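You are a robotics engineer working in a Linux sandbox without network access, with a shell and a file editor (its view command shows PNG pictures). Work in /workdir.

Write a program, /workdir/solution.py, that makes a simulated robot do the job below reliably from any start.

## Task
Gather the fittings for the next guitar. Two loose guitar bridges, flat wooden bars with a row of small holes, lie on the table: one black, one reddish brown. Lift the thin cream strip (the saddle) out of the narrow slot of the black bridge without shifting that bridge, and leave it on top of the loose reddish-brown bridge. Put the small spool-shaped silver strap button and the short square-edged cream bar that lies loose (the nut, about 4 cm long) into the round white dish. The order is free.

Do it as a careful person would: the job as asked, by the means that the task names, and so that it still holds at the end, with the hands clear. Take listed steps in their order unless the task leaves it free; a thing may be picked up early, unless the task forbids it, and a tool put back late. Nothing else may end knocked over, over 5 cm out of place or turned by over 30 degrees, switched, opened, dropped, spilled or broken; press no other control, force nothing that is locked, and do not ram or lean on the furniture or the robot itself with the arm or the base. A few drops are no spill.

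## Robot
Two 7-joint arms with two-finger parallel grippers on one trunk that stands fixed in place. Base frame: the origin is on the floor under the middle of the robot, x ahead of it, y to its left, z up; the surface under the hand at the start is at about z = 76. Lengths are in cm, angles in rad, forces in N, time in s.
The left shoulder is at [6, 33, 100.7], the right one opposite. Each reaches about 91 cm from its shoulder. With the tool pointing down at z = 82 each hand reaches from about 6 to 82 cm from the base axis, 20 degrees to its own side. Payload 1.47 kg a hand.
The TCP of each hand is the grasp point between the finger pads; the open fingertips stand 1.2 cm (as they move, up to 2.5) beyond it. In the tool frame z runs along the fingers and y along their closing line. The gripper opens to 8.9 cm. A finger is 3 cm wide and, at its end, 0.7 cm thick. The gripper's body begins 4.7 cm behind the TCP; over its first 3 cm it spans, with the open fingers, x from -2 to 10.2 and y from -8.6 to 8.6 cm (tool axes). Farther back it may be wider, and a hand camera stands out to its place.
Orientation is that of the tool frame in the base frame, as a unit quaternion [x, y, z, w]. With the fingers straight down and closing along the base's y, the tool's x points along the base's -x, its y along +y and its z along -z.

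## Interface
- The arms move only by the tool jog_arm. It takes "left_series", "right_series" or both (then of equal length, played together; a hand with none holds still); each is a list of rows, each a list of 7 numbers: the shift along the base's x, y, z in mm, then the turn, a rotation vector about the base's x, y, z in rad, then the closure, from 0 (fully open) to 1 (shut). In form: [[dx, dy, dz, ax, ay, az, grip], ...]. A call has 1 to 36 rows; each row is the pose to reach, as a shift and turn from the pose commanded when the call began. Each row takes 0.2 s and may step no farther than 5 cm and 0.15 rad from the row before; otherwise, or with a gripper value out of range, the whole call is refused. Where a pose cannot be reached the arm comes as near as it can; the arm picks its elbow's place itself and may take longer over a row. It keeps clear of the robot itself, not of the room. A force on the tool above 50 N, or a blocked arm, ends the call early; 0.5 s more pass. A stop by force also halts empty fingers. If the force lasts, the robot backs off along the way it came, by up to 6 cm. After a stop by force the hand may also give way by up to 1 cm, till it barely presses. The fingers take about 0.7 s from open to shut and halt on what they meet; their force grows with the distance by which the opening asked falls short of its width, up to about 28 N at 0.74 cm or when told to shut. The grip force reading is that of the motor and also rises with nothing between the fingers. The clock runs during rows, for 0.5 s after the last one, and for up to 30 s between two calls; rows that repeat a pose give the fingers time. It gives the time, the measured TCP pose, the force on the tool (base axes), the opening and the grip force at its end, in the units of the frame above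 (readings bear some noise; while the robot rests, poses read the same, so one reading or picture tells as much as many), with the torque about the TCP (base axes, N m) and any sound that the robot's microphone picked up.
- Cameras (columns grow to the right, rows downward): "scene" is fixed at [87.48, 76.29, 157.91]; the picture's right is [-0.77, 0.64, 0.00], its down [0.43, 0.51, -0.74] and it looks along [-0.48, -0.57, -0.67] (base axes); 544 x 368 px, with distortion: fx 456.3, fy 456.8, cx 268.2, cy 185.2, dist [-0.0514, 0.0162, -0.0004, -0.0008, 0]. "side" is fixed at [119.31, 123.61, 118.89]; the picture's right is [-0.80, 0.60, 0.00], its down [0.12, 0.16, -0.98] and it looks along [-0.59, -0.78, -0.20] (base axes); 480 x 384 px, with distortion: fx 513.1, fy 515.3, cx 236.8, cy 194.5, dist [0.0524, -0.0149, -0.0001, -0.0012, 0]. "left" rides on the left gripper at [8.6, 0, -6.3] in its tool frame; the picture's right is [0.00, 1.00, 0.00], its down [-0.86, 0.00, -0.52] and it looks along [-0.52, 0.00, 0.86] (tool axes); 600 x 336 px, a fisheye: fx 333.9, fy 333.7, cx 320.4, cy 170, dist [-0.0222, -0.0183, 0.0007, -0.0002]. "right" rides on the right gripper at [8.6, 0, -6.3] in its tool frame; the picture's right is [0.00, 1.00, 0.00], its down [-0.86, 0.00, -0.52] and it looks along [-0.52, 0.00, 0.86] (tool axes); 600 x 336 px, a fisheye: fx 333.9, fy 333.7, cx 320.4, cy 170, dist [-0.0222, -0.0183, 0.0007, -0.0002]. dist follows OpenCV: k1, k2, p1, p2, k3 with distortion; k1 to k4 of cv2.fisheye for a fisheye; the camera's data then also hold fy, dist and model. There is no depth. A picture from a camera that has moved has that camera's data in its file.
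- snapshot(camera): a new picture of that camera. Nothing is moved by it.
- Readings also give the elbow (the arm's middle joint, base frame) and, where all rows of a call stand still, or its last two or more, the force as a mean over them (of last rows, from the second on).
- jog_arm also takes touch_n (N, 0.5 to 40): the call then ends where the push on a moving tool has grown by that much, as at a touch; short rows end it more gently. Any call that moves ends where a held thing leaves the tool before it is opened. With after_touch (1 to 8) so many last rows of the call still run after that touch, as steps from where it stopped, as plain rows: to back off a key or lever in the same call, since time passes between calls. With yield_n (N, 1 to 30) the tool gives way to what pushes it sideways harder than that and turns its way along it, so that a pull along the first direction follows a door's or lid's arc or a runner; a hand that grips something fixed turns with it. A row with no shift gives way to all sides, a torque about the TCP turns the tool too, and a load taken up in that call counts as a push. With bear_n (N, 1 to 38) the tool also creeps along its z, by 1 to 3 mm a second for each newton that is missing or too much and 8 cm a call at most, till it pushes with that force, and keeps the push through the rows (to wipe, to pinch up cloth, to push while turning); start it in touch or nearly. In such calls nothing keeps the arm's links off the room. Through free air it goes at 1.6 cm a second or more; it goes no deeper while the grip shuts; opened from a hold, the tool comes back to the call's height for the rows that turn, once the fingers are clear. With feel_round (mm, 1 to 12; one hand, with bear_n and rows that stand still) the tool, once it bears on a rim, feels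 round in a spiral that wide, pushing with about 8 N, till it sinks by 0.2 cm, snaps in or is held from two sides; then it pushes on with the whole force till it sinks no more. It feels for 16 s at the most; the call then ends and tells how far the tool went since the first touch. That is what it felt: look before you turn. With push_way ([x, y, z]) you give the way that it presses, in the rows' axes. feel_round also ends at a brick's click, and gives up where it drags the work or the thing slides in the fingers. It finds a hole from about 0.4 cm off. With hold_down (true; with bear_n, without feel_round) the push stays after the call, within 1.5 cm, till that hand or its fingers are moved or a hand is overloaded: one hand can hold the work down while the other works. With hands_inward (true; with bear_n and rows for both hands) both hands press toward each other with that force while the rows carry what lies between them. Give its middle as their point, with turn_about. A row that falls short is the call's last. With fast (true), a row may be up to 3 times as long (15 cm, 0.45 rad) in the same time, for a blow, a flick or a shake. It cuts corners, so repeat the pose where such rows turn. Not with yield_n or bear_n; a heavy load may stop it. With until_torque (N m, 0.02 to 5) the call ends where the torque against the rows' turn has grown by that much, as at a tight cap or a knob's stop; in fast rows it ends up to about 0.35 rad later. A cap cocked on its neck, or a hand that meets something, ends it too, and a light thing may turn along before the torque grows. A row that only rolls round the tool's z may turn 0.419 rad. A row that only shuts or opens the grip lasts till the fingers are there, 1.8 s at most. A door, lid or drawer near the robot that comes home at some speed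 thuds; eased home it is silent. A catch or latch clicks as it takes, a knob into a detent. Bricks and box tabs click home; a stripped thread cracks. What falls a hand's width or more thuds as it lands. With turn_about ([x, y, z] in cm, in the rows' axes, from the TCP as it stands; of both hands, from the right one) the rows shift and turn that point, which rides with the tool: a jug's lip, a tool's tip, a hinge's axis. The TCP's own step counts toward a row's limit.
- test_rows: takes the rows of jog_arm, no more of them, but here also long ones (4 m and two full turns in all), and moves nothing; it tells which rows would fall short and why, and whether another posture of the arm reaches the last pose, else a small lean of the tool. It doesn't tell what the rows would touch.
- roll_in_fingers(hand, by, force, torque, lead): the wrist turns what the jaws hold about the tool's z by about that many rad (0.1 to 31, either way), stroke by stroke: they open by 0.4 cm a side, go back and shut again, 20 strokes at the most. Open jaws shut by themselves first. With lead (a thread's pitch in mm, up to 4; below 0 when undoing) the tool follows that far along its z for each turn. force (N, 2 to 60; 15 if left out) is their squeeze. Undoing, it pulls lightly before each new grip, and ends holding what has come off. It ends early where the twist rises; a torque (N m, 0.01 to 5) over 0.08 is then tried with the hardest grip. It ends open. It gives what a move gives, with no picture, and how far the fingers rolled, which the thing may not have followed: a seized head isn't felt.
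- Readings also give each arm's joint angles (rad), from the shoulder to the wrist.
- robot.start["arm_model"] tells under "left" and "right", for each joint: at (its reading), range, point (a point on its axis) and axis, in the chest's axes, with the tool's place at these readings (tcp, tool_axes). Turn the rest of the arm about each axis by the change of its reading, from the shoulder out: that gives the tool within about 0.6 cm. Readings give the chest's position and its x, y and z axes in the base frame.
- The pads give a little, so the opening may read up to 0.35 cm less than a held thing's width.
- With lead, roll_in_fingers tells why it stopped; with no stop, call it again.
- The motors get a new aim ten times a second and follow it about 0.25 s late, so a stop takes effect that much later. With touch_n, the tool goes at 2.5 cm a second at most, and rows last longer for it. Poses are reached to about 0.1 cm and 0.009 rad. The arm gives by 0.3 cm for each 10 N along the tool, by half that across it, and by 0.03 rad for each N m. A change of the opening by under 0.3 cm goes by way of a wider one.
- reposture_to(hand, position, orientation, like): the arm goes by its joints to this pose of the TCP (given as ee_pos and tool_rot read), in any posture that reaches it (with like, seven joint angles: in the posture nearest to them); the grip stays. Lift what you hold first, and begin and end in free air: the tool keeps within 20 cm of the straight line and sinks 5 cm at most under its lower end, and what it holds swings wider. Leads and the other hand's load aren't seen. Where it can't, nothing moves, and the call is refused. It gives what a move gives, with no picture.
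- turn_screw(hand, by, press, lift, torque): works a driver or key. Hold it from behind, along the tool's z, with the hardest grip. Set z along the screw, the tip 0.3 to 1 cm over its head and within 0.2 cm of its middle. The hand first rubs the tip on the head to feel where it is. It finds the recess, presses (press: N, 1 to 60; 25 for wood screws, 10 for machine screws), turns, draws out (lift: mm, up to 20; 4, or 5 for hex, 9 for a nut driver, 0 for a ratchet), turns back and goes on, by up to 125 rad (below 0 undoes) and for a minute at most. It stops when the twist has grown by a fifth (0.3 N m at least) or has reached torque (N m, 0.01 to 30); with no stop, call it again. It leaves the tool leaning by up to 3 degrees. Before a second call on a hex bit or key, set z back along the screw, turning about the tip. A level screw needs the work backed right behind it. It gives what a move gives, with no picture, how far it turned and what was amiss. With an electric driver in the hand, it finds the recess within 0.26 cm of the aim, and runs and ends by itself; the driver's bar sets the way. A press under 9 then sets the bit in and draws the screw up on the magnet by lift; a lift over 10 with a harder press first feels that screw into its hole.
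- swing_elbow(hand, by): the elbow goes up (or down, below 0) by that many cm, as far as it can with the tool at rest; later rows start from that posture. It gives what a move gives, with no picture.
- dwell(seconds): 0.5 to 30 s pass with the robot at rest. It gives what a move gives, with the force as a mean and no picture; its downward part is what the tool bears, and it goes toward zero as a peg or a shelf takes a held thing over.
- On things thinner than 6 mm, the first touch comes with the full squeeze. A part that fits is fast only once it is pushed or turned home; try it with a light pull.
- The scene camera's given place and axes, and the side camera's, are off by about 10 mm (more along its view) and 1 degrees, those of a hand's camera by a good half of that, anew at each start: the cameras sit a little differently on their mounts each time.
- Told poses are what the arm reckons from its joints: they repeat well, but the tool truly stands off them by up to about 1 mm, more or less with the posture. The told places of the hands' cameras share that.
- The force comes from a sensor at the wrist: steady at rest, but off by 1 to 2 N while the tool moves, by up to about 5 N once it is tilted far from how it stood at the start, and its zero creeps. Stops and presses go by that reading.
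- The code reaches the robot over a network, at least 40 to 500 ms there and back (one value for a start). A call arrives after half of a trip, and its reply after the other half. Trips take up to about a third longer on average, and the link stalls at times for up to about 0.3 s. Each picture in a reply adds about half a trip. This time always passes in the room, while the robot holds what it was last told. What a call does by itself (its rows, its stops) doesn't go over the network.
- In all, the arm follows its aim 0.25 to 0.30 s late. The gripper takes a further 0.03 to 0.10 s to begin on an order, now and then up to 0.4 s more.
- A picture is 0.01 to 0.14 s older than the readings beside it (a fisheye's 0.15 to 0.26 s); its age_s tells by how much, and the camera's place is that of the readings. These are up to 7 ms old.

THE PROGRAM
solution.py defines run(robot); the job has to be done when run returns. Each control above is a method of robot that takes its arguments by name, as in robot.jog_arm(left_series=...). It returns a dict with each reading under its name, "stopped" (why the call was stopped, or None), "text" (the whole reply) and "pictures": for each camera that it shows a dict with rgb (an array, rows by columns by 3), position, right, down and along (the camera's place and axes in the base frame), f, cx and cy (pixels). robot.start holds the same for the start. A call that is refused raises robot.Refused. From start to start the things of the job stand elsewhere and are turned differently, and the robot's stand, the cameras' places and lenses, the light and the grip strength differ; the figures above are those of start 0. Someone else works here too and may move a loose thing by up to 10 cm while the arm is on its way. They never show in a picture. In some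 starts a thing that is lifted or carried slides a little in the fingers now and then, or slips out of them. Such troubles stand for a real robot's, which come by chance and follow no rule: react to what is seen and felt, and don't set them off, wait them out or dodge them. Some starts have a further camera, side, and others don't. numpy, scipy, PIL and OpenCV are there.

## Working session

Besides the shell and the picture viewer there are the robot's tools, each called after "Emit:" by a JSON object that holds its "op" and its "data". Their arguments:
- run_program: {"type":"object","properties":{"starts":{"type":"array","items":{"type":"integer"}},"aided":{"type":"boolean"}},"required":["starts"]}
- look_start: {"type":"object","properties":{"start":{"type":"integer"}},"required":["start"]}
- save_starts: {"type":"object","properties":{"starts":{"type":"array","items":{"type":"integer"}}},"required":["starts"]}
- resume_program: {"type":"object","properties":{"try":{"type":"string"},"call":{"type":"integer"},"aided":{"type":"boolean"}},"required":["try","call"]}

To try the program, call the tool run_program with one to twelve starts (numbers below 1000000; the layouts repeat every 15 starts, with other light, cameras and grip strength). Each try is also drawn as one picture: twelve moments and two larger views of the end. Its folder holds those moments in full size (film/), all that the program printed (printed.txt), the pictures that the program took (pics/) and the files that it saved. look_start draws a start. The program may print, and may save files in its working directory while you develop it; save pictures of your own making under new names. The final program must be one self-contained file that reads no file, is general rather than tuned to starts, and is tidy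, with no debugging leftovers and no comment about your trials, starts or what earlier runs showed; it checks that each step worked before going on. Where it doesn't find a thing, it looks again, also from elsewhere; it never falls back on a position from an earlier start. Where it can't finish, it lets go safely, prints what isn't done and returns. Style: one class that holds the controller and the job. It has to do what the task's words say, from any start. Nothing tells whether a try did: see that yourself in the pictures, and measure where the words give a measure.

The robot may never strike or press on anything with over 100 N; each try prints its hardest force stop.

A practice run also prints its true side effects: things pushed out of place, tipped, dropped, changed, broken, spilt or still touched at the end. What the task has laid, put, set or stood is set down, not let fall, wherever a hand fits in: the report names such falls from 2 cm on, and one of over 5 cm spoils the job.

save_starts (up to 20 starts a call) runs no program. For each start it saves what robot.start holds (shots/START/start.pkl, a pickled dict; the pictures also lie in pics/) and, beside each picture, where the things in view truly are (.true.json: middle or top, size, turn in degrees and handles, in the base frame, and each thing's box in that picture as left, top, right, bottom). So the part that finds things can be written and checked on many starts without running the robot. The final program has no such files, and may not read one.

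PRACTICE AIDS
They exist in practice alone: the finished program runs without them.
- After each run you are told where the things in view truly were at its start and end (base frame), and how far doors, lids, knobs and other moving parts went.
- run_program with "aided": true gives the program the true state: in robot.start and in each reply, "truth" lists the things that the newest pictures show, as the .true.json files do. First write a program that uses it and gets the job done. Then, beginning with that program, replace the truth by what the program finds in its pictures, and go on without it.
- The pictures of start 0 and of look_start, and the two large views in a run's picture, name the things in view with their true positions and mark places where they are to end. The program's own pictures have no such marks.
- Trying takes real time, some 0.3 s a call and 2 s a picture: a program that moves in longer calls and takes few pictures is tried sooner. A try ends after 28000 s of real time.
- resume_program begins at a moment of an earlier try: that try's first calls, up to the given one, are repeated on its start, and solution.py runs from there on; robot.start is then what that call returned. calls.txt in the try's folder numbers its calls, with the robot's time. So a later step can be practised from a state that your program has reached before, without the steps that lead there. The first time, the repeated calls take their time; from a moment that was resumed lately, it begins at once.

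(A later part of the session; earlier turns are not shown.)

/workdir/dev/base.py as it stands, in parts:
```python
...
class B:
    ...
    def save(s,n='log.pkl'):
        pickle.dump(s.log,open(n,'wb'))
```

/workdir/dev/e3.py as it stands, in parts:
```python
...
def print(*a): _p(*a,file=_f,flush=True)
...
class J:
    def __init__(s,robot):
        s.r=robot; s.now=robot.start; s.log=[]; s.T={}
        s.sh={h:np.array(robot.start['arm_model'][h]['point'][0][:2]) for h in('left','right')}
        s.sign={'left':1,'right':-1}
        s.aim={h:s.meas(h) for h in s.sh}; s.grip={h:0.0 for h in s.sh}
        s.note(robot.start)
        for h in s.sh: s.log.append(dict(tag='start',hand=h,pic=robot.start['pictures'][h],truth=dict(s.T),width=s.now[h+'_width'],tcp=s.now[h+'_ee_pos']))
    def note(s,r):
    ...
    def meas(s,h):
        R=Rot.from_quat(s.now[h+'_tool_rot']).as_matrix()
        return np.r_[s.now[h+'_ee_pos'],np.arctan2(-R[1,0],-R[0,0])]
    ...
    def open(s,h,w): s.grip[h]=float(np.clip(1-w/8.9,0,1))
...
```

Emit:
{"op": "run_program", "data": {"starts": [2,3,5,6,7,8,9,10,11,12,13,15], "aided": true}}

```text
start 2: the program ran to its end; ended at 145 s after 87 calls; force stops 0; side effects: none; picture: runs/005_start2/film.png
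truly, at the start (base frame, cm): bone saddle middle [69.2, 20.3, 77.1], turned -33.0 degrees; rosewood bridge middle [39.3, 8.5, 76.4], turned 166.0 degrees; strap button middle [40.9, -7.4, 76.7], turned 60.0 degrees; glue dish middle [33.5, -24.8, 77.7], turned -174.0 degrees; bone nut middle [48.0, -27.5, 76.3], turned -103.0 degrees; ebony bridge middle [68.9, 19.7, 76.7], turned -33.0 degrees; notebook cover middle [64.0, 62.9, 77.0], turned to -0.0 degrees (shut 0.0, open 170.0); black notebook middle [64.0, 62.9, 76.5], turned 8.0 degrees
truly, at the end (base frame, cm): bone saddle middle [39.2, 8.6, 77.3], turned 166.0 degrees; rosewood bridge middle [39.3, 8.5, 76.4], turned 166.0 degrees; strap button middle [33.6, -24.8, 77.5], turned 85.0 degrees; glue dish middle [33.4, -24.8, 77.7], turned -175.0 degrees; bone nut middle [32.4, -24.7, 77.1], turned -95.0 degrees; ebony bridge middle [68.8, 19.7, 76.7], turned -33.0 degrees; glue brush middle [63.5, -49.0, 76.8], turned 92.0 degrees; notebook cover middle [64.0, 62.9, 77.0], turned to -0.0 degrees (shut 0.0, open 170.0); black notebook middle [64.0, 62.9, 76.5], turned 8.0 degrees; moisture meter key middle [66.6, -70.4, 78.2], slid to -0.0 (shut 0.0, open 0.2); moisture meter middle [67.1, -68.5, 77.1], turned 75.0 degrees
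truly, parts that move: notebook cover turns from 0 (shut) to 170 (open) degrees: -0 at the start, -0 to -0 on the way, -0 at the end; moisture meter key slides from 0 (shut) to 2 (open) mm: -0 at the start, -0 to -0 on the way, -0 at the end

start 3: the program ran to its end; ended at 124 s after 87 calls; force stops 0; side effects: none; picture: runs/005_start3/film.png
truly, at the start (base frame, cm): bone saddle middle [74.2, 15.3, 77.1], turned -33.0 degrees; rosewood bridge middle [50.6, 2.9, 76.4], turned 16.0 degrees; strap button middle [42.0, -29.0, 76.7], turned -100.0 degrees; glue dish middle [55.0, -27.3, 77.7], turned 33.0 degrees; bone nut middle [60.7, -18.8, 76.3], turned 59.0 degrees; ebony bridge middle [73.9, 14.7, 76.7], turned -33.0 degrees; notebook cover middle [69.0, 57.9, 77.0], turned to -0.0 degrees (shut 0.0, open 170.0); black notebook middle [69.0, 57.9, 76.5], turned 8.0 degrees
truly, at the end (base frame, cm): bone saddle middle [50.7, 3.0, 77.3], turned -164.0 degrees; rosewood bridge middle [50.6, 2.9, 76.4], turned 16.0 degrees; strap button middle [55.4, -27.8, 77.5], turned -129.0 degrees; glue dish middle [54.9, -27.3, 77.7], turned 34.0 degrees; bone nut middle [54.3, -26.8, 77.1], turned 51.0 degrees; ebony bridge middle [73.9, 14.8, 76.7], turned -33.0 degrees; glue brush middle [68.5, -54.0, 76.8], turned 92.0 degrees; notebook cover middle [69.0, 57.9, 77.0], turned to -0.0 degrees (shut 0.0, open 170.0); black notebook middle [69.0, 57.9, 76.5], turned 8.0 degrees
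truly, parts that move: notebook cover turns from 0 (shut) to 170 (open) degrees: -0 at the start, -0 to -0 on the way, -0 at the end

start 5: the program ran to its end; ended at 137 s after 87 calls; force stops 0; side effects: none; picture: runs/005_start5/film.png
truly, at the start (base frame, cm): bone saddle middle [69.2, 15.3, 77.1], turned -33.0 degrees; rosewood bridge middle [43.2, -2.6, 76.4], turned -109.0 degrees; strap button middle [30.1, -14.7, 76.7], turned 167.0 degrees; glue dish middle [42.1, -25.6, 77.7], turned 15.0 degrees; bone nut middle [55.3, -33.2, 76.3], turned 29.0 degrees; ebony bridge middle [68.9, 14.7, 76.7], turned -33.0 degrees; paper note middle [64.8, 3.3, 76.2], its own corners [[62.8, -2.1, 76.0], [69.9, 0.8, 76.1], [66.7, 8.6, 76.3], [59.6, 5.8, 76.0]], 100% lying open
truly, at the end (base frame, cm): bone saddle middle [43.1, -2.6, 77.3], turned -109.0 degrees; rosewood bridge middle [43.2, -2.6, 76.4], turned -109.0 degrees; strap button middle [42.6, -26.2, 77.5], turned -139.0 degrees; glue dish middle [42.1, -25.6, 77.7], turned 15.0 degrees; bone nut middle [41.6, -24.9, 77.1], turned 38.0 degrees; ebony bridge middle [68.9, 14.8, 76.7], turned -33.0 degrees; glue brush middle [63.5, -54.0, 76.8], turned 92.0 degrees; notebook cover middle [64.0, 57.9, 77.0], turned to -0.0 degrees (shut 0.0, open 170.0); black notebook middle [64.0, 57.9, 76.5], turned 8.0 degrees
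truly, parts that move: notebook cover turns from 0 (shut) to 170 (open) degrees: -0 at the start, -0 to -0 on the way, -0 at the end

start 6: the program ran to its end; ended at 121 s after 87 calls; force stops 0; side effects: none; picture: runs/005_start6/film.png
truly, at the start (base frame, cm): bone saddle middle [74.2, 20.3, 77.1], turned -33.0 degrees; rosewood bridge middle [48.6, 5.7, 76.4], turned -80.0 degrees; strap button middle [41.5, 8.6, 76.7], turned 95.0 degrees; glue dish middle [57.8, -12.1, 77.7], turned -139.0 degrees; bone nut middle [40.0, -8.7, 76.3], turned -31.0 degrees; ebony bridge middle [73.9, 19.7, 76.7], turned -33.0 degrees; paper note middle [69.8, 8.3, 76.2], its own corners [[67.8, 2.9, 76.0], [74.9, 5.8, 76.1], [71.7, 13.6, 76.3], [64.6, 10.8, 76.0]], 100% lying open
truly, at the end (base frame, cm): bone saddle middle [48.6, 5.7, 77.3], turned -80.0 degrees; rosewood bridge middle [48.6, 5.7, 76.4], turned -80.0 degrees; strap button middle [57.6, -12.3, 77.5], turned 136.0 degrees; glue dish middle [57.6, -12.3, 77.7], turned -139.0 degrees; bone nut middle [58.3, -11.5, 77.1], turned -44.0 degrees; ebony bridge middle [73.9, 19.7, 76.7], turned -33.0 degrees; glue brush middle [68.5, -49.0, 76.8], turned 92.0 degrees; notebook cover middle [69.0, 62.9, 77.0], turned to -0.0 degrees (shut 0.0, open 170.0); black notebook middle [69.0, 62.9, 76.5], turned 8.0 degrees
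truly, parts that move: notebook cover turns from 0 (shut) to 170 (open) degrees: -0 at the start, -0 to -0 on the way, -0 at the end

start 7: the program ran to its end; ended at 245 s after 188 calls; force stops 0; side effects: none; picture: runs/005_start7/film.png
truly, at the start (base frame, cm): bone saddle middle [69.2, 15.3, 77.1], turned -33.0 degrees; rosewood bridge middle [47.4, 3.6, 76.4], turned -2.0 degrees; strap button middle [50.0, -6.5, 76.7], turned -28.0 degrees; glue dish middle [58.4, -34.0, 77.7], turned -20.0 degrees; bone nut middle [42.9, -7.7, 76.3], turned -142.0 degrees; ebony bridge middle [68.9, 14.7, 76.7], turned -33.0 degrees; notebook cover middle [64.0, 57.9, 77.0], turned to -0.0 degrees (shut 0.0, open 170.0); black notebook middle [64.0, 57.9, 76.5], turned 8.0 degrees
truly, at the end (base frame, cm): bone saddle middle [68.3, 4.7, 76.4], turned -121.0 degrees; rosewood bridge middle [47.4, 3.6, 76.4], turned -2.0 degrees; strap button middle [58.4, -34.5, 77.5], turned 3.0 degrees; glue dish middle [58.4, -33.9, 77.7], turned -19.0 degrees; bone nut middle [58.4, -33.1, 77.1], turned -178.0 degrees; ebony bridge middle [68.8, 14.7, 76.7], turned -33.0 degrees; glue brush middle [63.5, -54.0, 76.8], turned 92.0 degrees; notebook cover middle [64.0, 57.9, 77.0], turned to -0.0 degrees (shut 0.0, open 170.0); black notebook middle [64.0, 57.9, 76.5], turned 8.0 degrees
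truly, parts that move: notebook cover turns from 0 (shut) to 170 (open) degrees: -0 at the start, -0 to -0 on the way, -0 at the end

start 8: the program ran to its end; ended at 123 s after 87 calls; force stops 0; side effects: none; picture: runs/005_start8/film.png
truly, at the start (base frame, cm): bone saddle middle [69.2, 15.3, 77.1], turned -33.0 degrees; rosewood bridge middle [52.8, -16.6, 76.4], turned -159.0 degrees; strap button middle [45.4, -24.1, 76.7], turned -143.0 degrees; glue dish middle [53.0, -28.5, 77.7], turned -87.0 degrees; bone nut middle [50.1, -6.5, 76.3], turned 41.0 degrees; ebony bridge middle [68.9, 14.7, 76.7], turned -33.0 degrees; paper note middle [64.8, 3.3, 76.2], its own corners [[62.8, -2.1, 76.0], [69.9, 0.8, 76.1], [66.7, 8.6, 76.3], [59.6, 5.8, 76.0]], 100% lying open; pebble middle [70.1, 4.7, 76.9], turned 50.0 degrees; bridge pin middle [74.0, 4.7, 76.6], turned 25.0 degrees; pebble middle [76.8, 6.9, 76.9], turned 0.0 degrees; bridge pin middle [79.8, 6.2, 76.6], turned 12.0 degrees
truly, at the end (base frame, cm): bone saddle middle [52.9, -16.5, 77.3], turned -159.0 degrees; rosewood bridge middle [52.8, -16.6, 76.4], turned -159.0 degrees; strap button middle [52.9, -28.6, 77.5], turned -165.0 degrees; glue dish middle [52.9, -28.3, 77.7], turned -87.0 degrees; bone nut middle [52.6, -27.3, 77.1], turned 12.0 degrees; ebony bridge middle [68.9, 14.7, 76.7], turned -33.0 degrees; glue brush middle [63.5, -54.0, 76.8], turned 92.0 degrees; notebook cover middle [64.0, 57.9, 77.0], turned to -0.0 degrees (shut 0.0, open 170.0); black notebook middle [64.0, 57.9, 76.5], turned 8.0 degrees
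truly, parts that move: notebook cover turns from 0 (shut) to 170 (open) degrees: -0 at the start, -0 to -0 on the way, -0 at the end

start 9: the program ran to its end; ended at 121 s after 87 calls; force stops 0; side effects: none; picture: runs/005_start9/film.png
truly, at the start (base frame, cm): bone saddle middle [74.2, 20.3, 77.1], turned -33.0 degrees; rosewood bridge middle [48.1, -2.6, 76.4], turned -9.0 degrees; strap button middle [50.3, -15.8, 76.7], turned 26.0 degrees; glue dish middle [46.4, -25.3, 77.7], turned 23.0 degrees; bone nut middle [33.5, -16.9, 76.3], turned 78.0 degrees; ebony bridge middle [73.9, 19.7, 76.7], turned -33.0 degrees; notebook cover middle [69.0, 62.9, 77.0], turned to -0.0 degrees (shut 0.0, open 170.0); black notebook middle [69.0, 62.9, 76.5], turned 8.0 degrees; glue brush middle [68.5, -49.0, 76.8], turned 92.0 degrees
truly, at the end (base frame, cm): bone saddle middle [48.1, -2.6, 77.3], turned 171.0 degrees; rosewood bridge middle [48.1, -2.6, 76.4], turned -9.0 degrees; strap button middle [47.0, -25.6, 77.5], turned 57.0 degrees; glue dish middle [46.6, -25.3, 77.7], turned 22.0 degrees; bone nut middle [45.8, -24.8, 77.1], turned 57.0 degrees; ebony bridge middle [73.9, 19.8, 76.7], turned -33.0 degrees; glue brush middle [68.5, -49.0, 76.8], turned 92.0 degrees; notebook cover middle [69.0, 62.9, 77.0], turned to -0.0 degrees (shut 0.0, open 170.0); black notebook middle [69.0, 62.9, 76.5], turned 8.0 degrees
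truly, parts that move: notebook cover turns from 0 (shut) to 170 (open) degrees: -0 at the start, -0 to -0 on the way, -0 at the end

start 10: the program ran to its end; ended at 147 s after 88 calls; force stops 0; side effects: none; picture: runs/005_start10/film.png
truly, at the start (base frame, cm): bone saddle middle [69.2, 10.3, 77.1], turned -33.0 degrees; rosewood bridge middle [43.7, -2.9, 76.4], turned -17.0 degrees; strap button middle [40.9, -29.3, 76.7], turned -110.0 degrees; glue dish middle [50.2, -23.6, 77.7], turned -57.0 degrees; bone nut middle [41.6, -15.7, 76.3], turned -158.0 degrees; ebony bridge middle [68.9, 9.7, 76.7], turned -33.0 degrees; notebook cover middle [64.0, 52.9, 77.0], turned to -0.0 degrees (shut 0.0, open 170.0); black notebook middle [64.0, 52.9, 76.5], turned 8.0 degrees
truly, at the end (base frame, cm): bone saddle middle [43.7, -2.8, 77.3], turned 163.0 degrees; rosewood bridge middle [43.7, -2.9, 76.4], turned -17.0 degrees; strap button middle [50.3, -24.4, 77.5], turned -172.0 degrees; glue dish middle [50.2, -23.9, 77.7], turned -57.0 degrees; bone nut middle [50.1, -23.1, 77.1], turned -168.0 degrees; ebony bridge middle [68.9, 9.8, 76.7], turned -33.0 degrees; notebook cover middle [64.0, 52.9, 77.0], turned to -0.0 degrees (shut 0.0, open 170.0); black notebook middle [64.0, 52.9, 76.5], turned 8.0 degrees; glue brush middle [63.5, -59.0, 76.8], turned 92.0 degrees
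truly, parts that move: notebook cover turns from 0 (shut) to 170 (open) degrees: -0 at the start, -0 to -0 on the way, -0 at the end

start 11: the program ran to its end; ended at 118 s after 88 calls; force stops 0; side effects: none; picture: runs/005_start11/film.png
truly, at the start (base frame, cm): bone saddle middle [69.2, 20.3, 77.1], turned -33.0 degrees; rosewood bridge middle [50.1, -5.7, 76.4], turned -62.0 degrees; strap button middle [30.2, -6.8, 76.7], turned -118.0 degrees; glue dish middle [43.7, -25.1, 77.7], turned 75.0 degrees; bone nut middle [48.4, -33.5, 76.3], turned -11.0 degrees; ebony bridge middle [68.9, 19.7, 76.7], turned -33.0 degrees; glue brush middle [63.5, -49.0, 76.8], turned 92.0 degrees; notebook cover middle [64.0, 62.9, 77.0], turned to -0.0 degrees (shut 0.0, open 170.0); black notebook middle [64.0, 62.9, 76.5], turned 8.0 degrees; top bracing plan middle [87.9, -20.2, 76.0], its own corners [[67.1, -41.3, 76.0], [108.1, -41.8, 76.0], [108.7, 0.8, 76.0], [67.6, 1.3, 76.0]], 100% lying open; beeswax block middle [77.0, -64.0, 77.0], turned 60.0 degrees
truly, at the end (base frame, cm): bone saddle middle [50.2, -5.6, 77.3], turned 118.0 degrees; rosewood bridge middle [50.1, -5.7, 76.4], turned -62.0 degrees; strap button middle [43.8, -25.7, 77.5], turned -178.0 degrees; glue dish middle [43.7, -25.0, 77.7], turned 75.0 degrees; bone nut middle [43.7, -24.2, 77.1], turned 3.0 degrees; ebony bridge middle [68.9, 19.8, 76.7], turned -33.0 degrees; glue brush middle [63.5, -49.0, 76.8], turned 92.0 degrees; notebook cover middle [64.0, 62.9, 77.0], turned to -0.0 degrees (shut 0.0, open 170.0); black notebook middle [64.0, 62.9, 76.5], turned 8.0 degrees; moisture meter middle [67.1, -68.5, 77.1], turned 75.0 degrees
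truly, parts that move: notebook cover turns from 0 (shut) to 170 (open) degrees: -0 at the start, -0 to -0 on the way, -0 at the end; moisture meter key slides from 0 (shut) to 2 (open) mm: -0 at the start, -0 to -0 on the way, -0 at the end

start 12: the program ran to its end; ended at 142 s after 89 calls; force stops 0; side effects: none; picture: runs/005_start12/film.png
truly, at the start (base frame, cm): bone saddle middle [69.2, 10.3, 77.1], turned -33.0 degrees; rosewood bridge middle [31.6, -6.6, 76.4], turned -76.0 degrees; strap button middle [46.6, -11.0, 76.7], turned -128.0 degrees; glue dish middle [54.4, -28.5, 77.7], turned -68.0 degrees; bone nut middle [34.4, -37.7, 76.3], turned -53.0 degrees; ebony bridge middle [68.9, 9.7, 76.7], turned -33.0 degrees; glue brush middle [63.5, -59.0, 76.8], turned 92.0 degrees; paper note middle [64.8, -1.7, 76.2], its own corners [[62.8, -7.1, 76.0], [69.9, -4.2, 76.1], [66.7, 3.6, 76.3], [59.6, 0.8, 76.0]], 100% lying open; pebble middle [70.1, -0.3, 76.9], turned 50.0 degrees; bridge pin middle [74.0, -0.3, 76.6], turned 25.0 degrees
truly, at the end (base frame, cm): bone saddle middle [31.6, -6.7, 77.3], turned 104.0 degrees; rosewood bridge middle [31.6, -6.6, 76.4], turned -76.0 degrees; strap button middle [54.2, -28.9, 77.5], turned 140.0 degrees; glue dish middle [54.4, -28.6, 77.7], turned -70.0 degrees; bone nut middle [55.1, -27.6, 77.1], turned -35.0 degrees; ebony bridge middle [68.8, 9.7, 76.7], turned -33.0 degrees; notebook cover middle [64.0, 52.9, 77.0], turned to -0.0 degrees (shut 0.0, open 170.0); black notebook middle [64.0, 52.9, 76.5], turned 8.0 degrees; glue brush middle [63.5, -59.0, 76.8], turned 92.0 degrees
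truly, parts that move: notebook cover turns from 0 (shut) to 170 (open) degrees: -0 at the start, -0 to -0 on the way, -0 at the end

start 13: the program ran to its end; ended at 151 s after 87 calls; force stops 0; side effects: none; picture: runs/005_start13/film.png
truly, at the start (base frame, cm): bone saddle middle [69.2, 20.3, 77.1], turned -33.0 degrees; rosewood bridge middle [43.8, 1.5, 76.4], turned -2.0 degrees; strap button middle [28.4, 1.9, 76.7], turned -21.0 degrees; glue dish middle [53.1, -31.2, 77.7], turned 159.0 degrees; bone nut middle [38.0, -5.6, 76.3], turned 167.0 degrees; ebony bridge middle [68.9, 19.7, 76.7], turned -33.0 degrees; notebook cover middle [64.0, 62.9, 77.0], turned to -0.0 degrees (shut 0.0, open 170.0); black notebook middle [64.0, 62.9, 76.5], turned 8.0 degrees; paper note middle [64.8, 8.3, 76.2], its own corners [[62.8, 2.9, 76.0], [69.9, 5.8, 76.1], [66.7, 13.6, 76.3], [59.6, 10.8, 76.0]], 100% lying open
truly, at the end (base frame, cm): bone saddle middle [43.8, 1.6, 77.3], turned 178.0 degrees; rosewood bridge middle [43.8, 1.5, 76.4], turned -2.0 degrees; strap button middle [52.9, -31.6, 77.5], turned -50.0 degrees; glue dish middle [52.9, -31.3, 77.7], turned 160.0 degrees; bone nut middle [53.7, -30.7, 77.1], turned 131.0 degrees; ebony bridge middle [68.9, 19.8, 76.7], turned -33.0 degrees; glue brush middle [63.5, -49.0, 76.8], turned 92.0 degrees; notebook cover middle [64.0, 62.9, 77.0], turned to -0.0 degrees (shut 0.0, open 170.0); black notebook middle [64.0, 62.9, 76.5], turned 8.0 degrees; moisture meter key middle [66.6, -70.4, 78.2], slid to -0.0 (shut 0.0, open 0.2); moisture meter middle [67.1, -68.5, 77.1], turned 75.0 degrees
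truly, parts that move: notebook cover turns from 0 (shut) to 170 (open) degrees: -0 at the start, -0 to -0 on the way, -0 at the end; moisture meter key slides from 0 (shut) to 2 (open) mm: -0 at the start, -0 to -0 on the way, -0 at the end

start 15: the program ran to its end; ended at 121 s after 88 calls; force stops 0; side effects: none; picture: runs/005_start15/film.png
truly, at the start (base frame, cm): bone saddle middle [74.2, 20.3, 77.1], turned -33.0 degrees; rosewood bridge middle [52.4, -10.7, 76.4], turned 109.0 degrees; strap button middle [35.8, 1.4, 76.7], turned 110.0 degrees; glue dish middle [63.2, -6.0, 77.7], turned 69.0 degrees; bone nut middle [43.5, -24.6, 76.3], turned -98.0 degrees; ebony bridge middle [73.9, 19.7, 76.7], turned -33.0 degrees; notebook cover middle [69.0, 62.9, 77.0], turned to -0.0 degrees (shut 0.0, open 170.0); black notebook middle [69.0, 62.9, 76.5], turned 8.0 degrees
truly, at the end (base frame, cm): bone saddle middle [52.3, -10.7, 77.3], turned 109.0 degrees; rosewood bridge middle [52.4, -10.7, 76.4], turned 108.0 degrees; strap button middle [63.7, -6.0, 77.5], turned 95.0 degrees; glue dish middle [63.3, -6.0, 77.7], turned 69.0 degrees; bone nut middle [62.5, -6.1, 77.1], turned -84.0 degrees; ebony bridge middle [73.8, 19.7, 76.7], turned -33.0 degrees; glue brush middle [68.5, -49.0, 76.8], turned 92.0 degrees; notebook cover middle [69.0, 62.9, 77.0], turned to -0.0 degrees (shut 0.0, open 170.0); black notebook middle [69.0, 62.9, 76.5], turned 8.0 degrees
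truly, parts that move: notebook cover turns from 0 (shut) to 170 (open) degrees: -0 at the start, -0 to -0 on the way, -0 at the end
```

```bash
cd /workdir; grep -E "STOP|OFF|TEST" runs/005_*/dev.txt | cut -c1-220; echo; sed -n '/touch bone saddle/,$p' runs/005_start7/dev.txt | cut -c1-170 | head -24; grep -h "^over" runs/005_*/dev.txt | python3 -c "
import sys,re
for l in sys.stdin:
    m=re.findall(r'\[([^\]]*)\]',l); a=[float(x) for x in m[0].split(',')]; b=[float(x) for x in m[1].split(',')]
    print(l.split()[2][:3],round(b[0]-a[0],1),round(b[1]-a[1],1),round(b[2]-a[2],1),l.split(']')[2].split()[1],end=' | ')
"
```

```text
runs/005_start7/dev.txt:   STOP 116.1 [66.96  3.77 83.33 -1.04] 0.0 stopped in row 9 (left hand): the held thing left the tool; the commanded pose is now the measured one
runs/005_start7/dev.txt:   OFF [68.3   4.7  79.5  -2.11] [68.43  4.7  80.03 -2.1 ] position: [-0.04, 0.0, 100.7] chest axes: [[1.0, 0.0, 0.0002], [0.0, 1.0, 0.0], [-0.0002, 0.0, 1.0]] dict_keys(['stopped', 'text', 'time_
runs/005_start7/dev.txt:   OFF [68.3   4.7  79.5  -2.11] [68.29  4.72 79.97 -2.11] position: [-0.03, 0.0, 100.7] chest axes: [[1.0, 0.0, 0.0002], [0.0, 1.0, 0.0], [-0.0002, 0.0, 1.0]] dict_keys(['stopped', 'text', 'time_
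runs/005_start7/dev.txt:   OFF [68.3   4.7  79.5  -2.11] [68.25  4.66 79.93 -2.12] position: [-0.03, 0.0, 100.7] chest axes: [[1.0, 0.0, 0.0001], [0.0, 1.0, 0.0], [-0.0001, 0.0, 1.0]] dict_keys(['stopped', 'text', 'time_
runs/005_start7/dev.txt:   OFF [68.3   4.7  79.5  -2.11] [68.32  4.74 79.91 -2.11] position: [-0.03, 0.0, 100.7] chest axes: [[1.0, 0.0, 0.0001], [0.0, 1.0, 0.0], [-0.0001, 0.0, 1.0]] dict_keys(['stopped', 'text', 'time_

touch bone saddle [69.18, 15.33, 79.68] [0.222, 0.831, 0.073, 1.321, -0.059, 0.995, 2.875]
   TRUTH 112.8 bone saddle [69.2, 15.3, 77.1] -33.0 -> [69.2, 15.3, 80.7] -33.0 0
held bone saddle 112.8 0.28 24.6 0.28
   STOP 116.1 [66.96  3.77 83.33 -1.04] 0.0 stopped in row 9 (left hand): the held thing left the tool; the commanded pose is now the measured one
   TRUTH 116.1 bone saddle [69.2, 15.3, 80.7] -33.0 -> [68.3, 4.7, 76.4] -121.0 87
over bone saddle 116.1 0.0 [66.96, 3.77, 83.33] [68.3, 4.7, 76.4] -121.0 87 [0.358, 0.878, 0.147, 1.134, -0.12, 1.145, 2.608]
   OFF [68.3   4.7  79.5  -2.11] [68.43  4.7  80.03 -2.1 ] position: [-0.04, 0.0, 100.7] chest axes: [[1.0, 0.0, 0.0002], [0.0, 1.0, 0.0], [-0.0002, 0.0, 1.0]] dict_keys(
touch bone saddle [68.39, 4.74, 80.06] [0.255, 0.97, 0.3, 1.093, -0.281, 1.114, 1.593]
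held bone saddle 133.5 0.0 22.6 0.0
   OFF [68.3   4.7  79.5  -2.11] [68.29  4.72 79.97 -2.11] position: [-0.03, 0.0, 100.7] chest axes: [[1.0, 0.0, 0.0002], [0.0, 1.0, 0.0], [-0.0002, 0.0, 1.0]] dict_keys(
touch bone saddle [68.26, 4.77, 80.0] [0.262, 0.958, 0.281, 1.114, -0.26, 1.096, 1.578]
held bone saddle 147.3 0.0 22.2 0.0
   OFF [68.3   4.7  79.5  -2.11] [68.25  4.66 79.93 -2.12] position: [-0.03, 0.0, 100.7] chest axes: [[1.0, 0.0, 0.0001], [0.0, 1.0, 0.0], [-0.0001, 0.0, 1.0]] dict_keys(
touch bone saddle [68.22, 4.74, 79.97] [0.278, 0.958, 0.258, 1.11, -0.243, 1.101, 1.562]
held bone saddle 160.3 0.0 22.3 0.0
   OFF [68.3   4.7  79.5  -2.11] [68.32  4.74 79.91 -2.11] position: [-0.03, 0.0, 100.7] chest axes: [[1.0, 0.0, 0.0001], [0.0, 1.0, 0.0], [-0.0001, 0.0, 1.0]] dict_keys(
touch bone saddle [68.33, 4.75, 79.95] [0.29, 0.958, 0.237, 1.107, -0.223, 1.096, 1.562]
held bone saddle 172.9 0.0 22.6 0.0
over bone saddle 177.3 0.0 [47.28, 3.66, 83.32] [68.3, 4.7, 76.4] -121.0 87 [0.122, 0.34, 0.52, 2.072, -0.246, 0.784, 0.759]
touch bone saddle [68.28, 4.72, 79.81] [0.284, 0.963, 0.248, 1.101, -0.232, 1.101, 1.566]
held bone saddle 194.2 0.0 22.4 0.0
touch bone saddle [68.2, 4.73, 79.76] [0.297, 0.963, 0.227, 1.1, -0.215, 1.105, 1.559]
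held bone saddle 207.7 0.0 22.1 0.0
touch bone saddle [68.18, 4.78, 79.71] [0.305, 0.96, 0.209, 1.105, -0.197, 1.1, 1.55]
nut 0.1 -0.1 -2.4 0 | but -0.0 -0.1 -1.9 1 | sad -0.0 0.1 -2.6 1 | nut 0.0 -0.0 -2.3 0 | but -0.0 -0.0 -1.8 0 | sad 0.1 0.1 -2.5 4 | nut -0.0 0.0 -2.4 0 | but 0.0 -0.1 -1.9 1 | sad 0.0 -0.0 -2.6 2 | nut -0.0 0.0 -2.4 0 | but -0.0 0.0 -1.8 1 | sad 0.1 0.0 -2.6 3 | nut 0.0 0.0 -2.4 0 | but -0.0 0.0 -1.9 1 | sad -0.0 0.0 -2.6 1 | nut 0.0 0.0 -2.3 0 | but 0.0 0.0 -1.8 1 | sad 0.0 0.0 -2.6 2 | nut 0.0 0.0 -2.4 0 | but -0.0 -0.0 -1.9 1 | sad 0.1 0.1 -2.6 3 | nut 0.0 -0.0 -2.3 0 | but 0.0 0.0 -1.8 1 | sad -0.0 0.0 -2.6 3 | nut -0.0 -0.1 -2.4 0 | but 0.0 0.0 -1.8 9 | sad -0.0 0.0 -2.7 1 | nut -0.0 0.1 -2.3 0 | but 0.0 0.1 -1.8 24 | sad 1.3 0.9 -6.9 87 | sad 21.0 1.0 -6.9 87 | sad 20.9 1.0 -7.2 87 | nut -0.0 0.0 -2.4 0 | but 0.0 0.1 -1.8 22 | sad 0.1 0.1 -2.7 0 | nut -0.0 0.1 -2.3 0 | but 0.0 0.0 -1.8 0 | sad 0.0 -0.0 -2.6 2 | 
```

```bash
cd /workdir; grep TRUTH runs/00[45]_*/dev.txt | python3 -c "
import sys,re
for l in sys.stdin:
    m=re.findall(r'\[([^\]]*)\]',l); a=[float(x) for x in m[0].split(',')]; b=[float(x) for x in m[1].split(',')]
    if a[2]<78 and b[2]<78 and abs(a[0]-b[0])+abs(a[1]-b[1])>1: print(l.strip())
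"; grep -hE "^(held|over) strap" runs/005_start1[012]/dev.txt | cut -c1-110; grep -h "TRUTH.*strap" runs/005_start1[012]/dev.txt
python3 - <<'E'
import pickle
from PIL import Image
L=pickle.load(open('/workdir/runs/005_start7/log.pkl','rb'))
i=[k for k,e in enumerate(L) if e['tag']=='over bone saddle'][0]
M=Image.new('RGB',(1200,672))
for k,e in enumerate(L[i:i+4]): M.paste(Image.fromarray(e['pic']['rgb']),((k%2)*600,(k//2)*336)); print(e['tag'])
M.save('/workdir/pics/m.png')
E
```

```text
held strap button 65.7 1.48 27.9 1.48
over strap button 70.4 1.48 [50.23, -23.41, 82.87] [50.2, -23.5, 81.0] -172.0 1 [2.302, -0.328, -2.072, 2.269,
held strap button 51.5 1.47 28.1 1.47
over strap button 55.5 1.47 [43.65, -24.89, 82.9] [43.6, -24.9, 81.1] -178.0 0 [1.819, 0.726, -1.628, 2.463, 0
held strap button 72.3 1.47 21.9 1.47
over strap button 76.9 1.47 [54.5, -28.29, 82.89] [54.5, -28.4, 81.0] 142.0 1 [0.115, 0.255, -0.019, 2.15, 0.0
   TRUTH 65.7 strap button [40.9, -29.3, 76.7] -110.0 -> [40.9, -29.3, 81.0] -111.0 1
   TRUTH 70.4 strap button [40.9, -29.3, 81.0] -111.0 -> [50.2, -23.5, 81.0] -172.0 1
   TRUTH 81.7 strap button [50.2, -23.5, 81.0] -172.0 -> [50.3, -24.4, 77.5] -172.0 23
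   TRUTH 51.5 strap button [30.2, -6.8, 76.7] -118.0 -> [30.2, -6.8, 81.1] -118.0 0
   TRUTH 55.5 strap button [30.2, -6.8, 81.1] -118.0 -> [43.6, -24.9, 81.1] -178.0 0
   TRUTH 64.4 strap button [43.6, -24.9, 81.1] -178.0 -> [43.8, -25.7, 77.5] -178.0 23
   TRUTH 72.3 strap button [46.6, -11.0, 76.7] -128.0 -> [46.7, -11.0, 81.0] -128.0 1
   TRUTH 76.9 strap button [46.7, -11.0, 81.0] -128.0 -> [54.5, -28.4, 81.0] 142.0 1
   TRUTH 86.2 strap button [54.5, -28.4, 81.0] 142.0 -> [54.2, -28.9, 77.5] 140.0 23
over bone saddle
lost saddle
look bone saddle
hover bone saddle
```

View /workdir/pics/m.png

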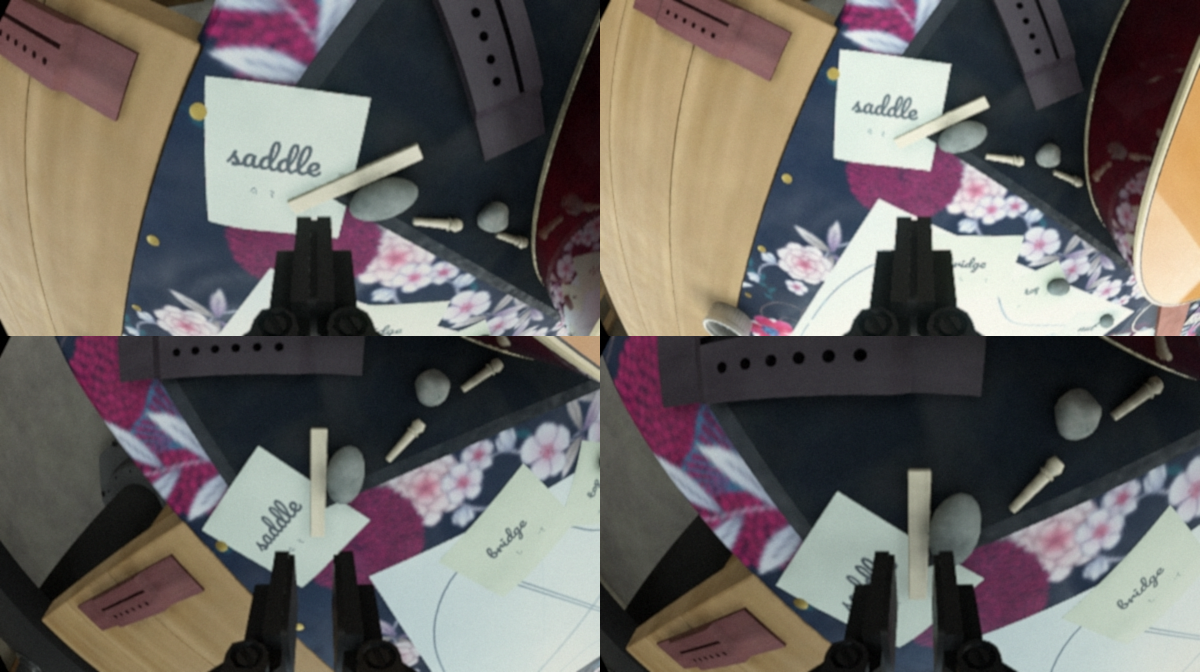

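```bash
cd /workdir && cat > dev/vis.py <<'E'
from types import SimpleNamespace
import cv2
import numpy as np
from scipy import ndimage
from scipy.optimize import least_squares, minimize
from scipy.spatial.transform import Rotation

TABLE = 76.0
TIP = 2.5

def axis(a): return np.array([np.cos(a), np.sin(a)])
def wrap(a, period=2*np.pi): return (a + period/2) % period - period/2

class Vis:
    def __init__(self, start):
        self.mount, self.fix, self.views = {}, {}, []
        for hand in ('left', 'right'):
            pic = start['pictures'][hand]
            tool = Rotation.from_quat(start[hand + '_tool_rot']).as_matrix()
            self.mount[hand] = (tool.T @ (np.array(pic['position']) - start[hand + '_ee_pos']),
                                tool.T @ np.c_[pic['right'], pic['down'], pic['along']])
            self.fix[hand] = np.zeros(6)

    def make_view(self, hand, pic, width):
        return SimpleNamespace(
            hand=hand, width=width, rgb=np.asarray(pic['rgb'], np.float32),
            told=(np.array(pic['position'], float), np.c_[pic['right'], pic['down'], pic['along']]),
            focal=np.array([pic['f'], pic['fy']]), centre=np.array([pic['cx'], pic['cy']]), dist=np.array(pic['dist'], float))

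    def corrected(self, place, fix):
        return place[0] + place[1] @ fix[:3], place[1] @ Rotation.from_rotvec(fix[3:]).as_matrix()

    def eye(self, view):
        return self.corrected(view.told, self.fix[view.hand])

    def pixels(self, view, points, place=None):
        origin, axes = place or self.eye(view)
        q = (np.asarray(points, float) - origin) @ axes
        r = np.hypot(q[..., 0], q[..., 1]) + 1e-9
        angle = np.minimum(np.arctan2(r, q[..., 2]), 1.4)
        bent = angle * (1 + angle**2 * np.polyval(view.dist[::-1], angle**2))
        return view.centre + view.focal * q[..., :2] * (bent / r)[..., None]

    def rays(self, view, pixels):
        p = (np.asarray(pixels, float) - view.centre) / view.focal
        bent = np.linalg.norm(p, axis=-1) + 1e-9
        angle = bent
        for _ in range(8):
            angle = bent / (1 + angle**2 * np.polyval(view.dist[::-1], angle**2))
        return np.concatenate([p * (np.sin(angle) / bent)[..., None], np.cos(angle)[..., None]], -1)

    def clear_mask(self, view, margin=4):
        mask = np.ones(view.rgb.shape[:2], np.uint8)
        place = self.corrected(self.mount[view.hand], self.fix[view.hand])
        tip = TIP - 1.3 * (view.width / 8.9) ** 3
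        for side in (-1, 1):
            for thick, front, back in ((0.75, 0, 2.2), (1.3, 1.9, 5), (2.3, 3.8, 6)):
                corners = [(x, side * (view.width / 2 + y), tip - z) for x in (-1.5, 1.5) for y in (0, thick) for z in (front, back)]
                hull = cv2.convexHull(self.pixels(view, corners, place).round().astype(np.int32))
                cv2.fillConvexPoly(mask, hull, 0)
        mask[view.rgb.max(2) < 1] = 0
        return cv2.erode(mask, np.ones((2 * margin + 1,) * 2, np.uint8))

    def plan_view(self, view, centre, half, z, res, yaw=0.0, margin=4):
        half = np.broadcast_to(half, 2)
        u, v = (np.arange(-int(h / res), int(h / res) + 1) * res for h in half)
        xy = np.asarray(centre)[:2] + u[None, :, None] * axis(yaw) + v[:, None, None] * axis(yaw + np.pi / 2)
        px = self.pixels(view, np.dstack([xy, np.full(xy.shape[:2], z)])).astype(np.float32)
        rgb = cv2.remap(view.rgb, px, None, cv2.INTER_LINEAR, borderMode=cv2.BORDER_REPLICATE)
        seen = cv2.remap(self.clear_mask(view, margin), px, None, cv2.INTER_NEAREST) > 0
        return SimpleNamespace(rgb=rgb, seen=seen, xy=xy, px=px, res=res)

    def matches(self, a, b):
        middle = np.mean([o[:2] + r[:2, 2] * (TABLE - o[2]) / r[2, 2] for o, r in map(self.eye, (a, b))], 0)
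        plans = [self.plan_view(v, middle, 28, TABLE, 0.1, margin=16) for v in (a, b)]
        greys = []
        for p in plans:
            g = np.log(cv2.GaussianBlur(p.rgb.mean(2), (0, 0), 1.2) + 30)
            greys.append(np.clip(128 + 250 * (g - cv2.GaussianBlur(g, (0, 0), 10)), 0, 255).astype(np.uint8))
        both = cv2.erode((plans[0].seen & plans[1].seen).astype(np.uint8), np.ones((25, 25), np.uint8), borderValue=0)
        corners = cv2.goodFeaturesToTrack(greys[0], 250, 0.02, 8, mask=both, blockSize=9)
        if corners is None:
            return np.zeros((0, 3)), np.zeros((0, 3))
        there, ok, _ = cv2.calcOpticalFlowPyrLK(greys[0], greys[1], corners, None, winSize=(17, 17), maxLevel=2)
        back, ok2, _ = cv2.calcOpticalFlowPyrLK(greys[1], greys[0], there, None, winSize=(17, 17), maxLevel=2)
        pairs = []
        for p, q, r, good in zip(corners[:, 0], there[:, 0], back[:, 0], (ok & ok2).ravel()):
            if good and np.linalg.norm(p - r) < 0.4:
                patches = [cv2.getRectSubPix(g, (17, 17), tuple(map(float, c))) for g, c in zip(greys, (p, q))]
                if cv2.matchTemplate(*patches, cv2.TM_CCOEFF_NORMED)[0, 0] > 0.85:
                    pairs.append((p, q))
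        if not pairs:
            return np.zeros((0, 3)), np.zeros((0, 3))
        out = []
        for view, plan, spots in zip((a, b), plans, np.array(pairs).transpose(1, 0, 2)):
            origin, axes = self.eye(view)
            d = (np.c_[plan.xy[0, 0] + spots * plan.res, np.full(len(spots), TABLE)] - origin) @ axes
            out.append(d / np.linalg.norm(d, axis=1, keepdims=True))
        return out

    def finger_edges(self, views):
        grey = np.max([v.rgb.mean(2) for v in views], 0)
        view = views[0]
        place = self.corrected(self.mount[view.hand], self.fix[view.hand])
        out = []
        for z in np.linspace(TIP - 1.4, TIP - 0.5, 8):
            ends = self.pixels(view, [(1.3, s * (view.width / 2 + 0.7), z) for s in (-1, 1)], place)
            row = int(round(ends[:, 1].mean()))
            edge = []
            for s, u in zip((-1, 1), ends[:, 0]):
                cols = int(round(u)) + s * np.arange(-10, 11)
                line = grey[row - 1:row + 2, cols].mean(0)
                step = np.diff(line)
                k = 2 + int(np.argmax(step[2:-2]))
                w = np.maximum(step[k - 2:k + 3], 0)
                if w.sum() > 50:
                    edge.append(cols[k] + s * (0.5 + np.arange(-2, 3) @ w / w.sum()))
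            if len(edge) == 2:
                out.append([(edge[0], row), (edge[1], row)])
        return self.rays(view, np.array(out).reshape(-1, 2, 2))

    def finger_y(self, hand, edges, fix):
        origin, axes = self.corrected(self.mount[hand], fix)
        d = edges @ axes.T
        return origin + d * ((1.3 - origin[0]) / d[..., :1])

    def calibrate(self, views, use_fingers=True):
        hand = views[0].hand
        for rnd in range(2):
            pairs = [(a, b, *self.matches(a, b)) for i, a in enumerate(views) for b in views[:i]]
            edges = self.finger_edges(views) if rnd and use_fingers else np.zeros((0, 2, 3))
            def residuals(fix, loose):
                out = [fix / np.repeat([0.5, 0.01], 3)]
                for a, b, *rays in pairs:
                    hits, slopes = [], []
                    for view, ray in zip((a, b), rays):
                        origin, axes = self.corrected(view.told, fix)
                        d = ray @ axes.T
                        slopes.append(d[:, :2] / d[:, 2:])
                        hits.append(origin[:2] + slopes[-1] * (TABLE - origin[2]))
                    gap, shear = hits[0] - hits[1], slopes[1] - slopes[0]
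                    size = np.linalg.norm(shear, axis=1) + 1e-9
                    out.append((gap[:, 0] * shear[:, 1] - gap[:, 1] * shear[:, 0]) / size / (0.04 * loose))
                    out.append((gap * shear).sum(1) / size / (np.hypot(0.04, 0.12 * size) * loose))
                out.append(np.repeat(self.finger_y(hand, edges, fix)[..., 1].mean(1) / (0.02 * loose), 10))
                return np.concatenate(out)
            for loose in (10, 3, 1):
                fit = least_squares(residuals, self.fix[hand], loss='cauchy', x_scale=np.repeat([1, 0.03], 3), args=(loose,))
                self.fix[hand] = fit.x
        return sum(len(p[2]) for p in pairs), np.mean(np.abs(fit.fun) < 2)
E
cat > dev/data.py <<'E'
import pickle,glob,re,numpy as np
from scipy.spatial.transform import Rotation
def runs(pat='runs/00[45]_start*'):
    for d in sorted(glob.glob(pat),key=lambda d:int(d.split('start')[1])):
        s=int(d.split('start')[1])
        yield s,pickle.load(open(f'shots/{s}/start.pkl','rb')),pickle.load(open(d+'/log.pkl','rb'))
E
cat > dev/t2.py <<'E'
import sys,time; sys.path.insert(0,'dev')
from vis import *; from data import *
FIX={}
for s,st,L in runs():
    V=Vis(st)
    for h in('right','left'):
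        vs=[V.make_view(h,e['pic'],e['width']) for e in L if e['hand']==h and e['tag']=='survey']
        t=time.time(); n=V.calibrate(vs,False); f0=V.fix[h].copy()
        E=V.finger_edges(vs); P=V.finger_y(h,E,f0)
        V.calibrate(vs,True)
        print(s,h[0],n[0],round(n[1],2),f0[:3].round(2),np.degrees(f0[3:]).round(2),'mid',len(E),P[...,1].mean().round(3),'half',(np.diff(P[...,1]).mean()/2-vs[0].width/2).round(2),'d',(V.fix[h]-f0)[:3].round(2),round(time.time()-t,1))
    FIX[s]=dict(V.fix)
pickle.dump(FIX,open('dev/fix.pkl','wb'))
E
python3 dev/t2.py
```

```text
1 r 84 0.74 [ 0.06 -0.22  0.56] [-0.06  0.6  -0.58] mid 8 0.088 half 0.89 d [-0.11  0.01  0.04] 1.4
1 l 90 0.8 [ 0.16 -0.06  0.36] [-0.22  0.27 -0.04] mid 8 -0.013 half 0.75 d [0.02 0.02 0.  ] 1.3
2 r 72 0.89 [-0.57 -0.59 -0.58] [-0.3  -0.02  0.44] mid 8 0.002 half 0.75 d [-0.    0.01  0.01] 1.3
2 l 106 0.85 [-0.45 -0.21  0.91] [ 0.    0.13 -0.43] mid 8 0.093 half 0.74 d [-0.15 -0.05 -0.09] 1.3
3 r 40 0.81 [0.27 0.58 0.69] [ 0.29  0.01 -0.77] mid 8 -0.032 half 0.61 d [ 0.04 -0.06  0.09] 1.3
3 l 135 0.76 [-0.   -0.47  1.43] [ 0.14 -0.53  0.57] mid 8 0.141 half 0.75 d [-0.19 -0.1  -0.05] 1.2
4 r 29 0.81 [ 0.32 -0.56 -0.04] [-0.45 -0.14 -1.52] mid 0 nan half nan d [-0.08  0.46 -0.22] 1.2
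4 l 119 0.75 [-0.38 -0.68  1.41] [ 0.33  0.28 -0.14] mid 7 0.126 half 0.76 d [-0.19 -0.13 -0.06] 1.2
5 r 98 0.8 [-0.14 -0.23  0.55] [ 0.18 -0.37  0.28] mid 8 -0.11 half 0.75 d [ 0.15  0.02 -0.13] 1.3
5 l 118 0.76 [ 0.37 -0.15  0.45] [-0.19  0.15  0.4 ] mid 8 -0.054 half 0.75 d [0.06 0.05 0.01] 1.2
6 r 44 0.72 [-0.26 -0.24 -0.01] [ 0.27 -0.12  0.08] mid 8 -0.061 half 0.73 d [ 0.07 -0.05 -0.13] 1.2
6 l 124 0.82 [0.15 0.65 0.28] [0.26 0.48 0.61] mid 8 0.048 half 0.72 d [-0.06 -0.05 -0.03] 1.2
7 r 66 0.73 [-0.42 -0.08 -0.39] [-0.14  0.3  -0.2 ] mid 8 -0.004 half 0.79 d [ 0.01  0.02 -0.01] 1.2
7 l 114 0.74 [ 0.26 -0.1  -0.63] [ 0.27  0.22 -0.08] mid 8 0.105 half 0.74 d [-0.14 -0.13 -0.02] 1.2
8 r 84 0.81 [0.29 0.35 0.46] [ 0.23 -0.21 -0.29] mid 8 -0.036 half 0.73 d [0.05 0.04 0.08] 1.2
8 l 132 0.83 [ 0.25 -0.89  0.58] [ 0.6   0.16 -0.28] mid 6 -0.007 half 0.75 d [ 0.01  0.02 -0.01] 1.2
9 r 73 0.78 [-0.03 -0.39 -0.39] [-0.77  0.1   0.38] mid 8 0.007 half 0.76 d [-0.01 -0.04 -0.02] 1.3
9 l 117 0.78 [-0.05  0.32  0.89] [-0.33  0.13  0.2 ] mid 8 -0.019 half 0.74 d [0.03 0.01 0.02] 1.2
10 r 97 0.7 [-0.7 -0.4 -0.1] [-0.35  0.53  0.18] mid 8 -0.18 half 0.76 d [ 0.23  0.01 -0.24] 1.3
10 l 102 0.77 [-0.19 -0.02  0.9 ] [ 0.1  -0.35 -0.29] mid 8 0.13 half 0.75 d [-0.17 -0.07 -0.03] 1.3
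11 r 77 0.79 [0.25 0.05 0.39] [-0.41  0.53 -0.79] mid 8 -0.112 half 0.82 d [ 0.16  0.05 -0.1 ] 1.2
11 l 130 0.81 [ 0.45 -0.05 -0.2 ] [-0.03 -0.09 -0.09] mid 8 -0.019 half 0.73 d [ 0.03 -0.02  0.04] 1.3
12 r 76 0.7 [0.45 0.67 0.95] [ 0.08 -0.9   1.08] mid 8 0.151 half 0.59 d [-0.21 -0.02  0.02] 1.4
12 l 77 0.84 [-0.2   0.04  0.31] [-0.5   0.21  0.12] mid 8 -0.075 half 0.78 d [0.1  0.1  0.04] 1.3
13 r 111 0.86 [ 0.12 -0.42  0.54] [ 0.14  0.64 -0.84] mid 8 -0.139 half 0.79 d [ 0.19  0.02 -0.12] 1.3
13 l 138 0.86 [ 0.13  0.07 -0.28] [-0.25  0.05  0.47] mid 8 0.071 half 0.77 d [-0.1  -0.03 -0.05] 1.3
14 r 68 0.84 [ 0.29 -0.25 -1.82] [-0.21 -0.18  0.66] mid 8 0.133 half 0.84 d [-0.19 -0.05  0.17] 1.3
14 l 119 0.87 [ 0.07 -0.65  1.24] [-0.36 -0.41 -0.09] mid 5 -0.11 half 0.78 d [ 0.13  0.18 -0.01] 1.4
15 r 63 0.73 [ 0.52 -0.65  1.83] [ 0.44 -0.14 -1.08] mid 0 nan half nan d [ 0.23 -0.02 -0.16] 1.3
15 l 114 0.79 [ 0.13 -0.19 -0.04] [0.52 0.43 0.16] mid 8 0.066 half 0.74 d [-0.09 -0.07 -0.04] 1.3/workdir/dev/t2.py:11: RuntimeWarning: Mean of empty slice.
  print(s,h[0],n[0],round(n[1],2),f0[:3].round(2),np.degrees(f0[3:]).round(2),'mid',len(E),P[...,1].mean().round(3),'half',(np.diff(P[...,1]).mean()/2-vs[0].width/2).round(2),'d',(V.fix[h]-f0)[:3].round(2),round(time.time()-t,1))
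numpy/_core/_methods.py:144: RuntimeWarning: invalid value encountered in scalar divide
  ret = ret.dtype.type(ret / rcount)
```

```bash
cd /workdir && cat > dev/t3.py <<'E'
import sys,time; sys.path.insert(0,'dev')
from vis import *; from data import *
FIX=pickle.load(open('dev/fix.pkl','rb'))
rows=[]
for s,st,L in runs():
    if s!=4: continue
    V=Vis(st); V.fix=FIX[s]
    for h in('right','left'):
        vs=[V.make_view(h,e['pic'],e['width']) for e in L if e['hand']==h and e['tag']=='survey']
        r=[]
        for v in vs:
            p=V.plan_view(v,(58,-8),(45,40),76,0.17,yaw=np.pi/2)
            r.append(p.rgb*(0.3+0.7*p.seen[...,None]))
        rows.append(np.hstack(r))
cv2.imwrite('pics/m.png',np.vstack(rows)[...,::-1].astype(np.uint8))
E
python3 dev/t3.py
```

```text
(no output)
```

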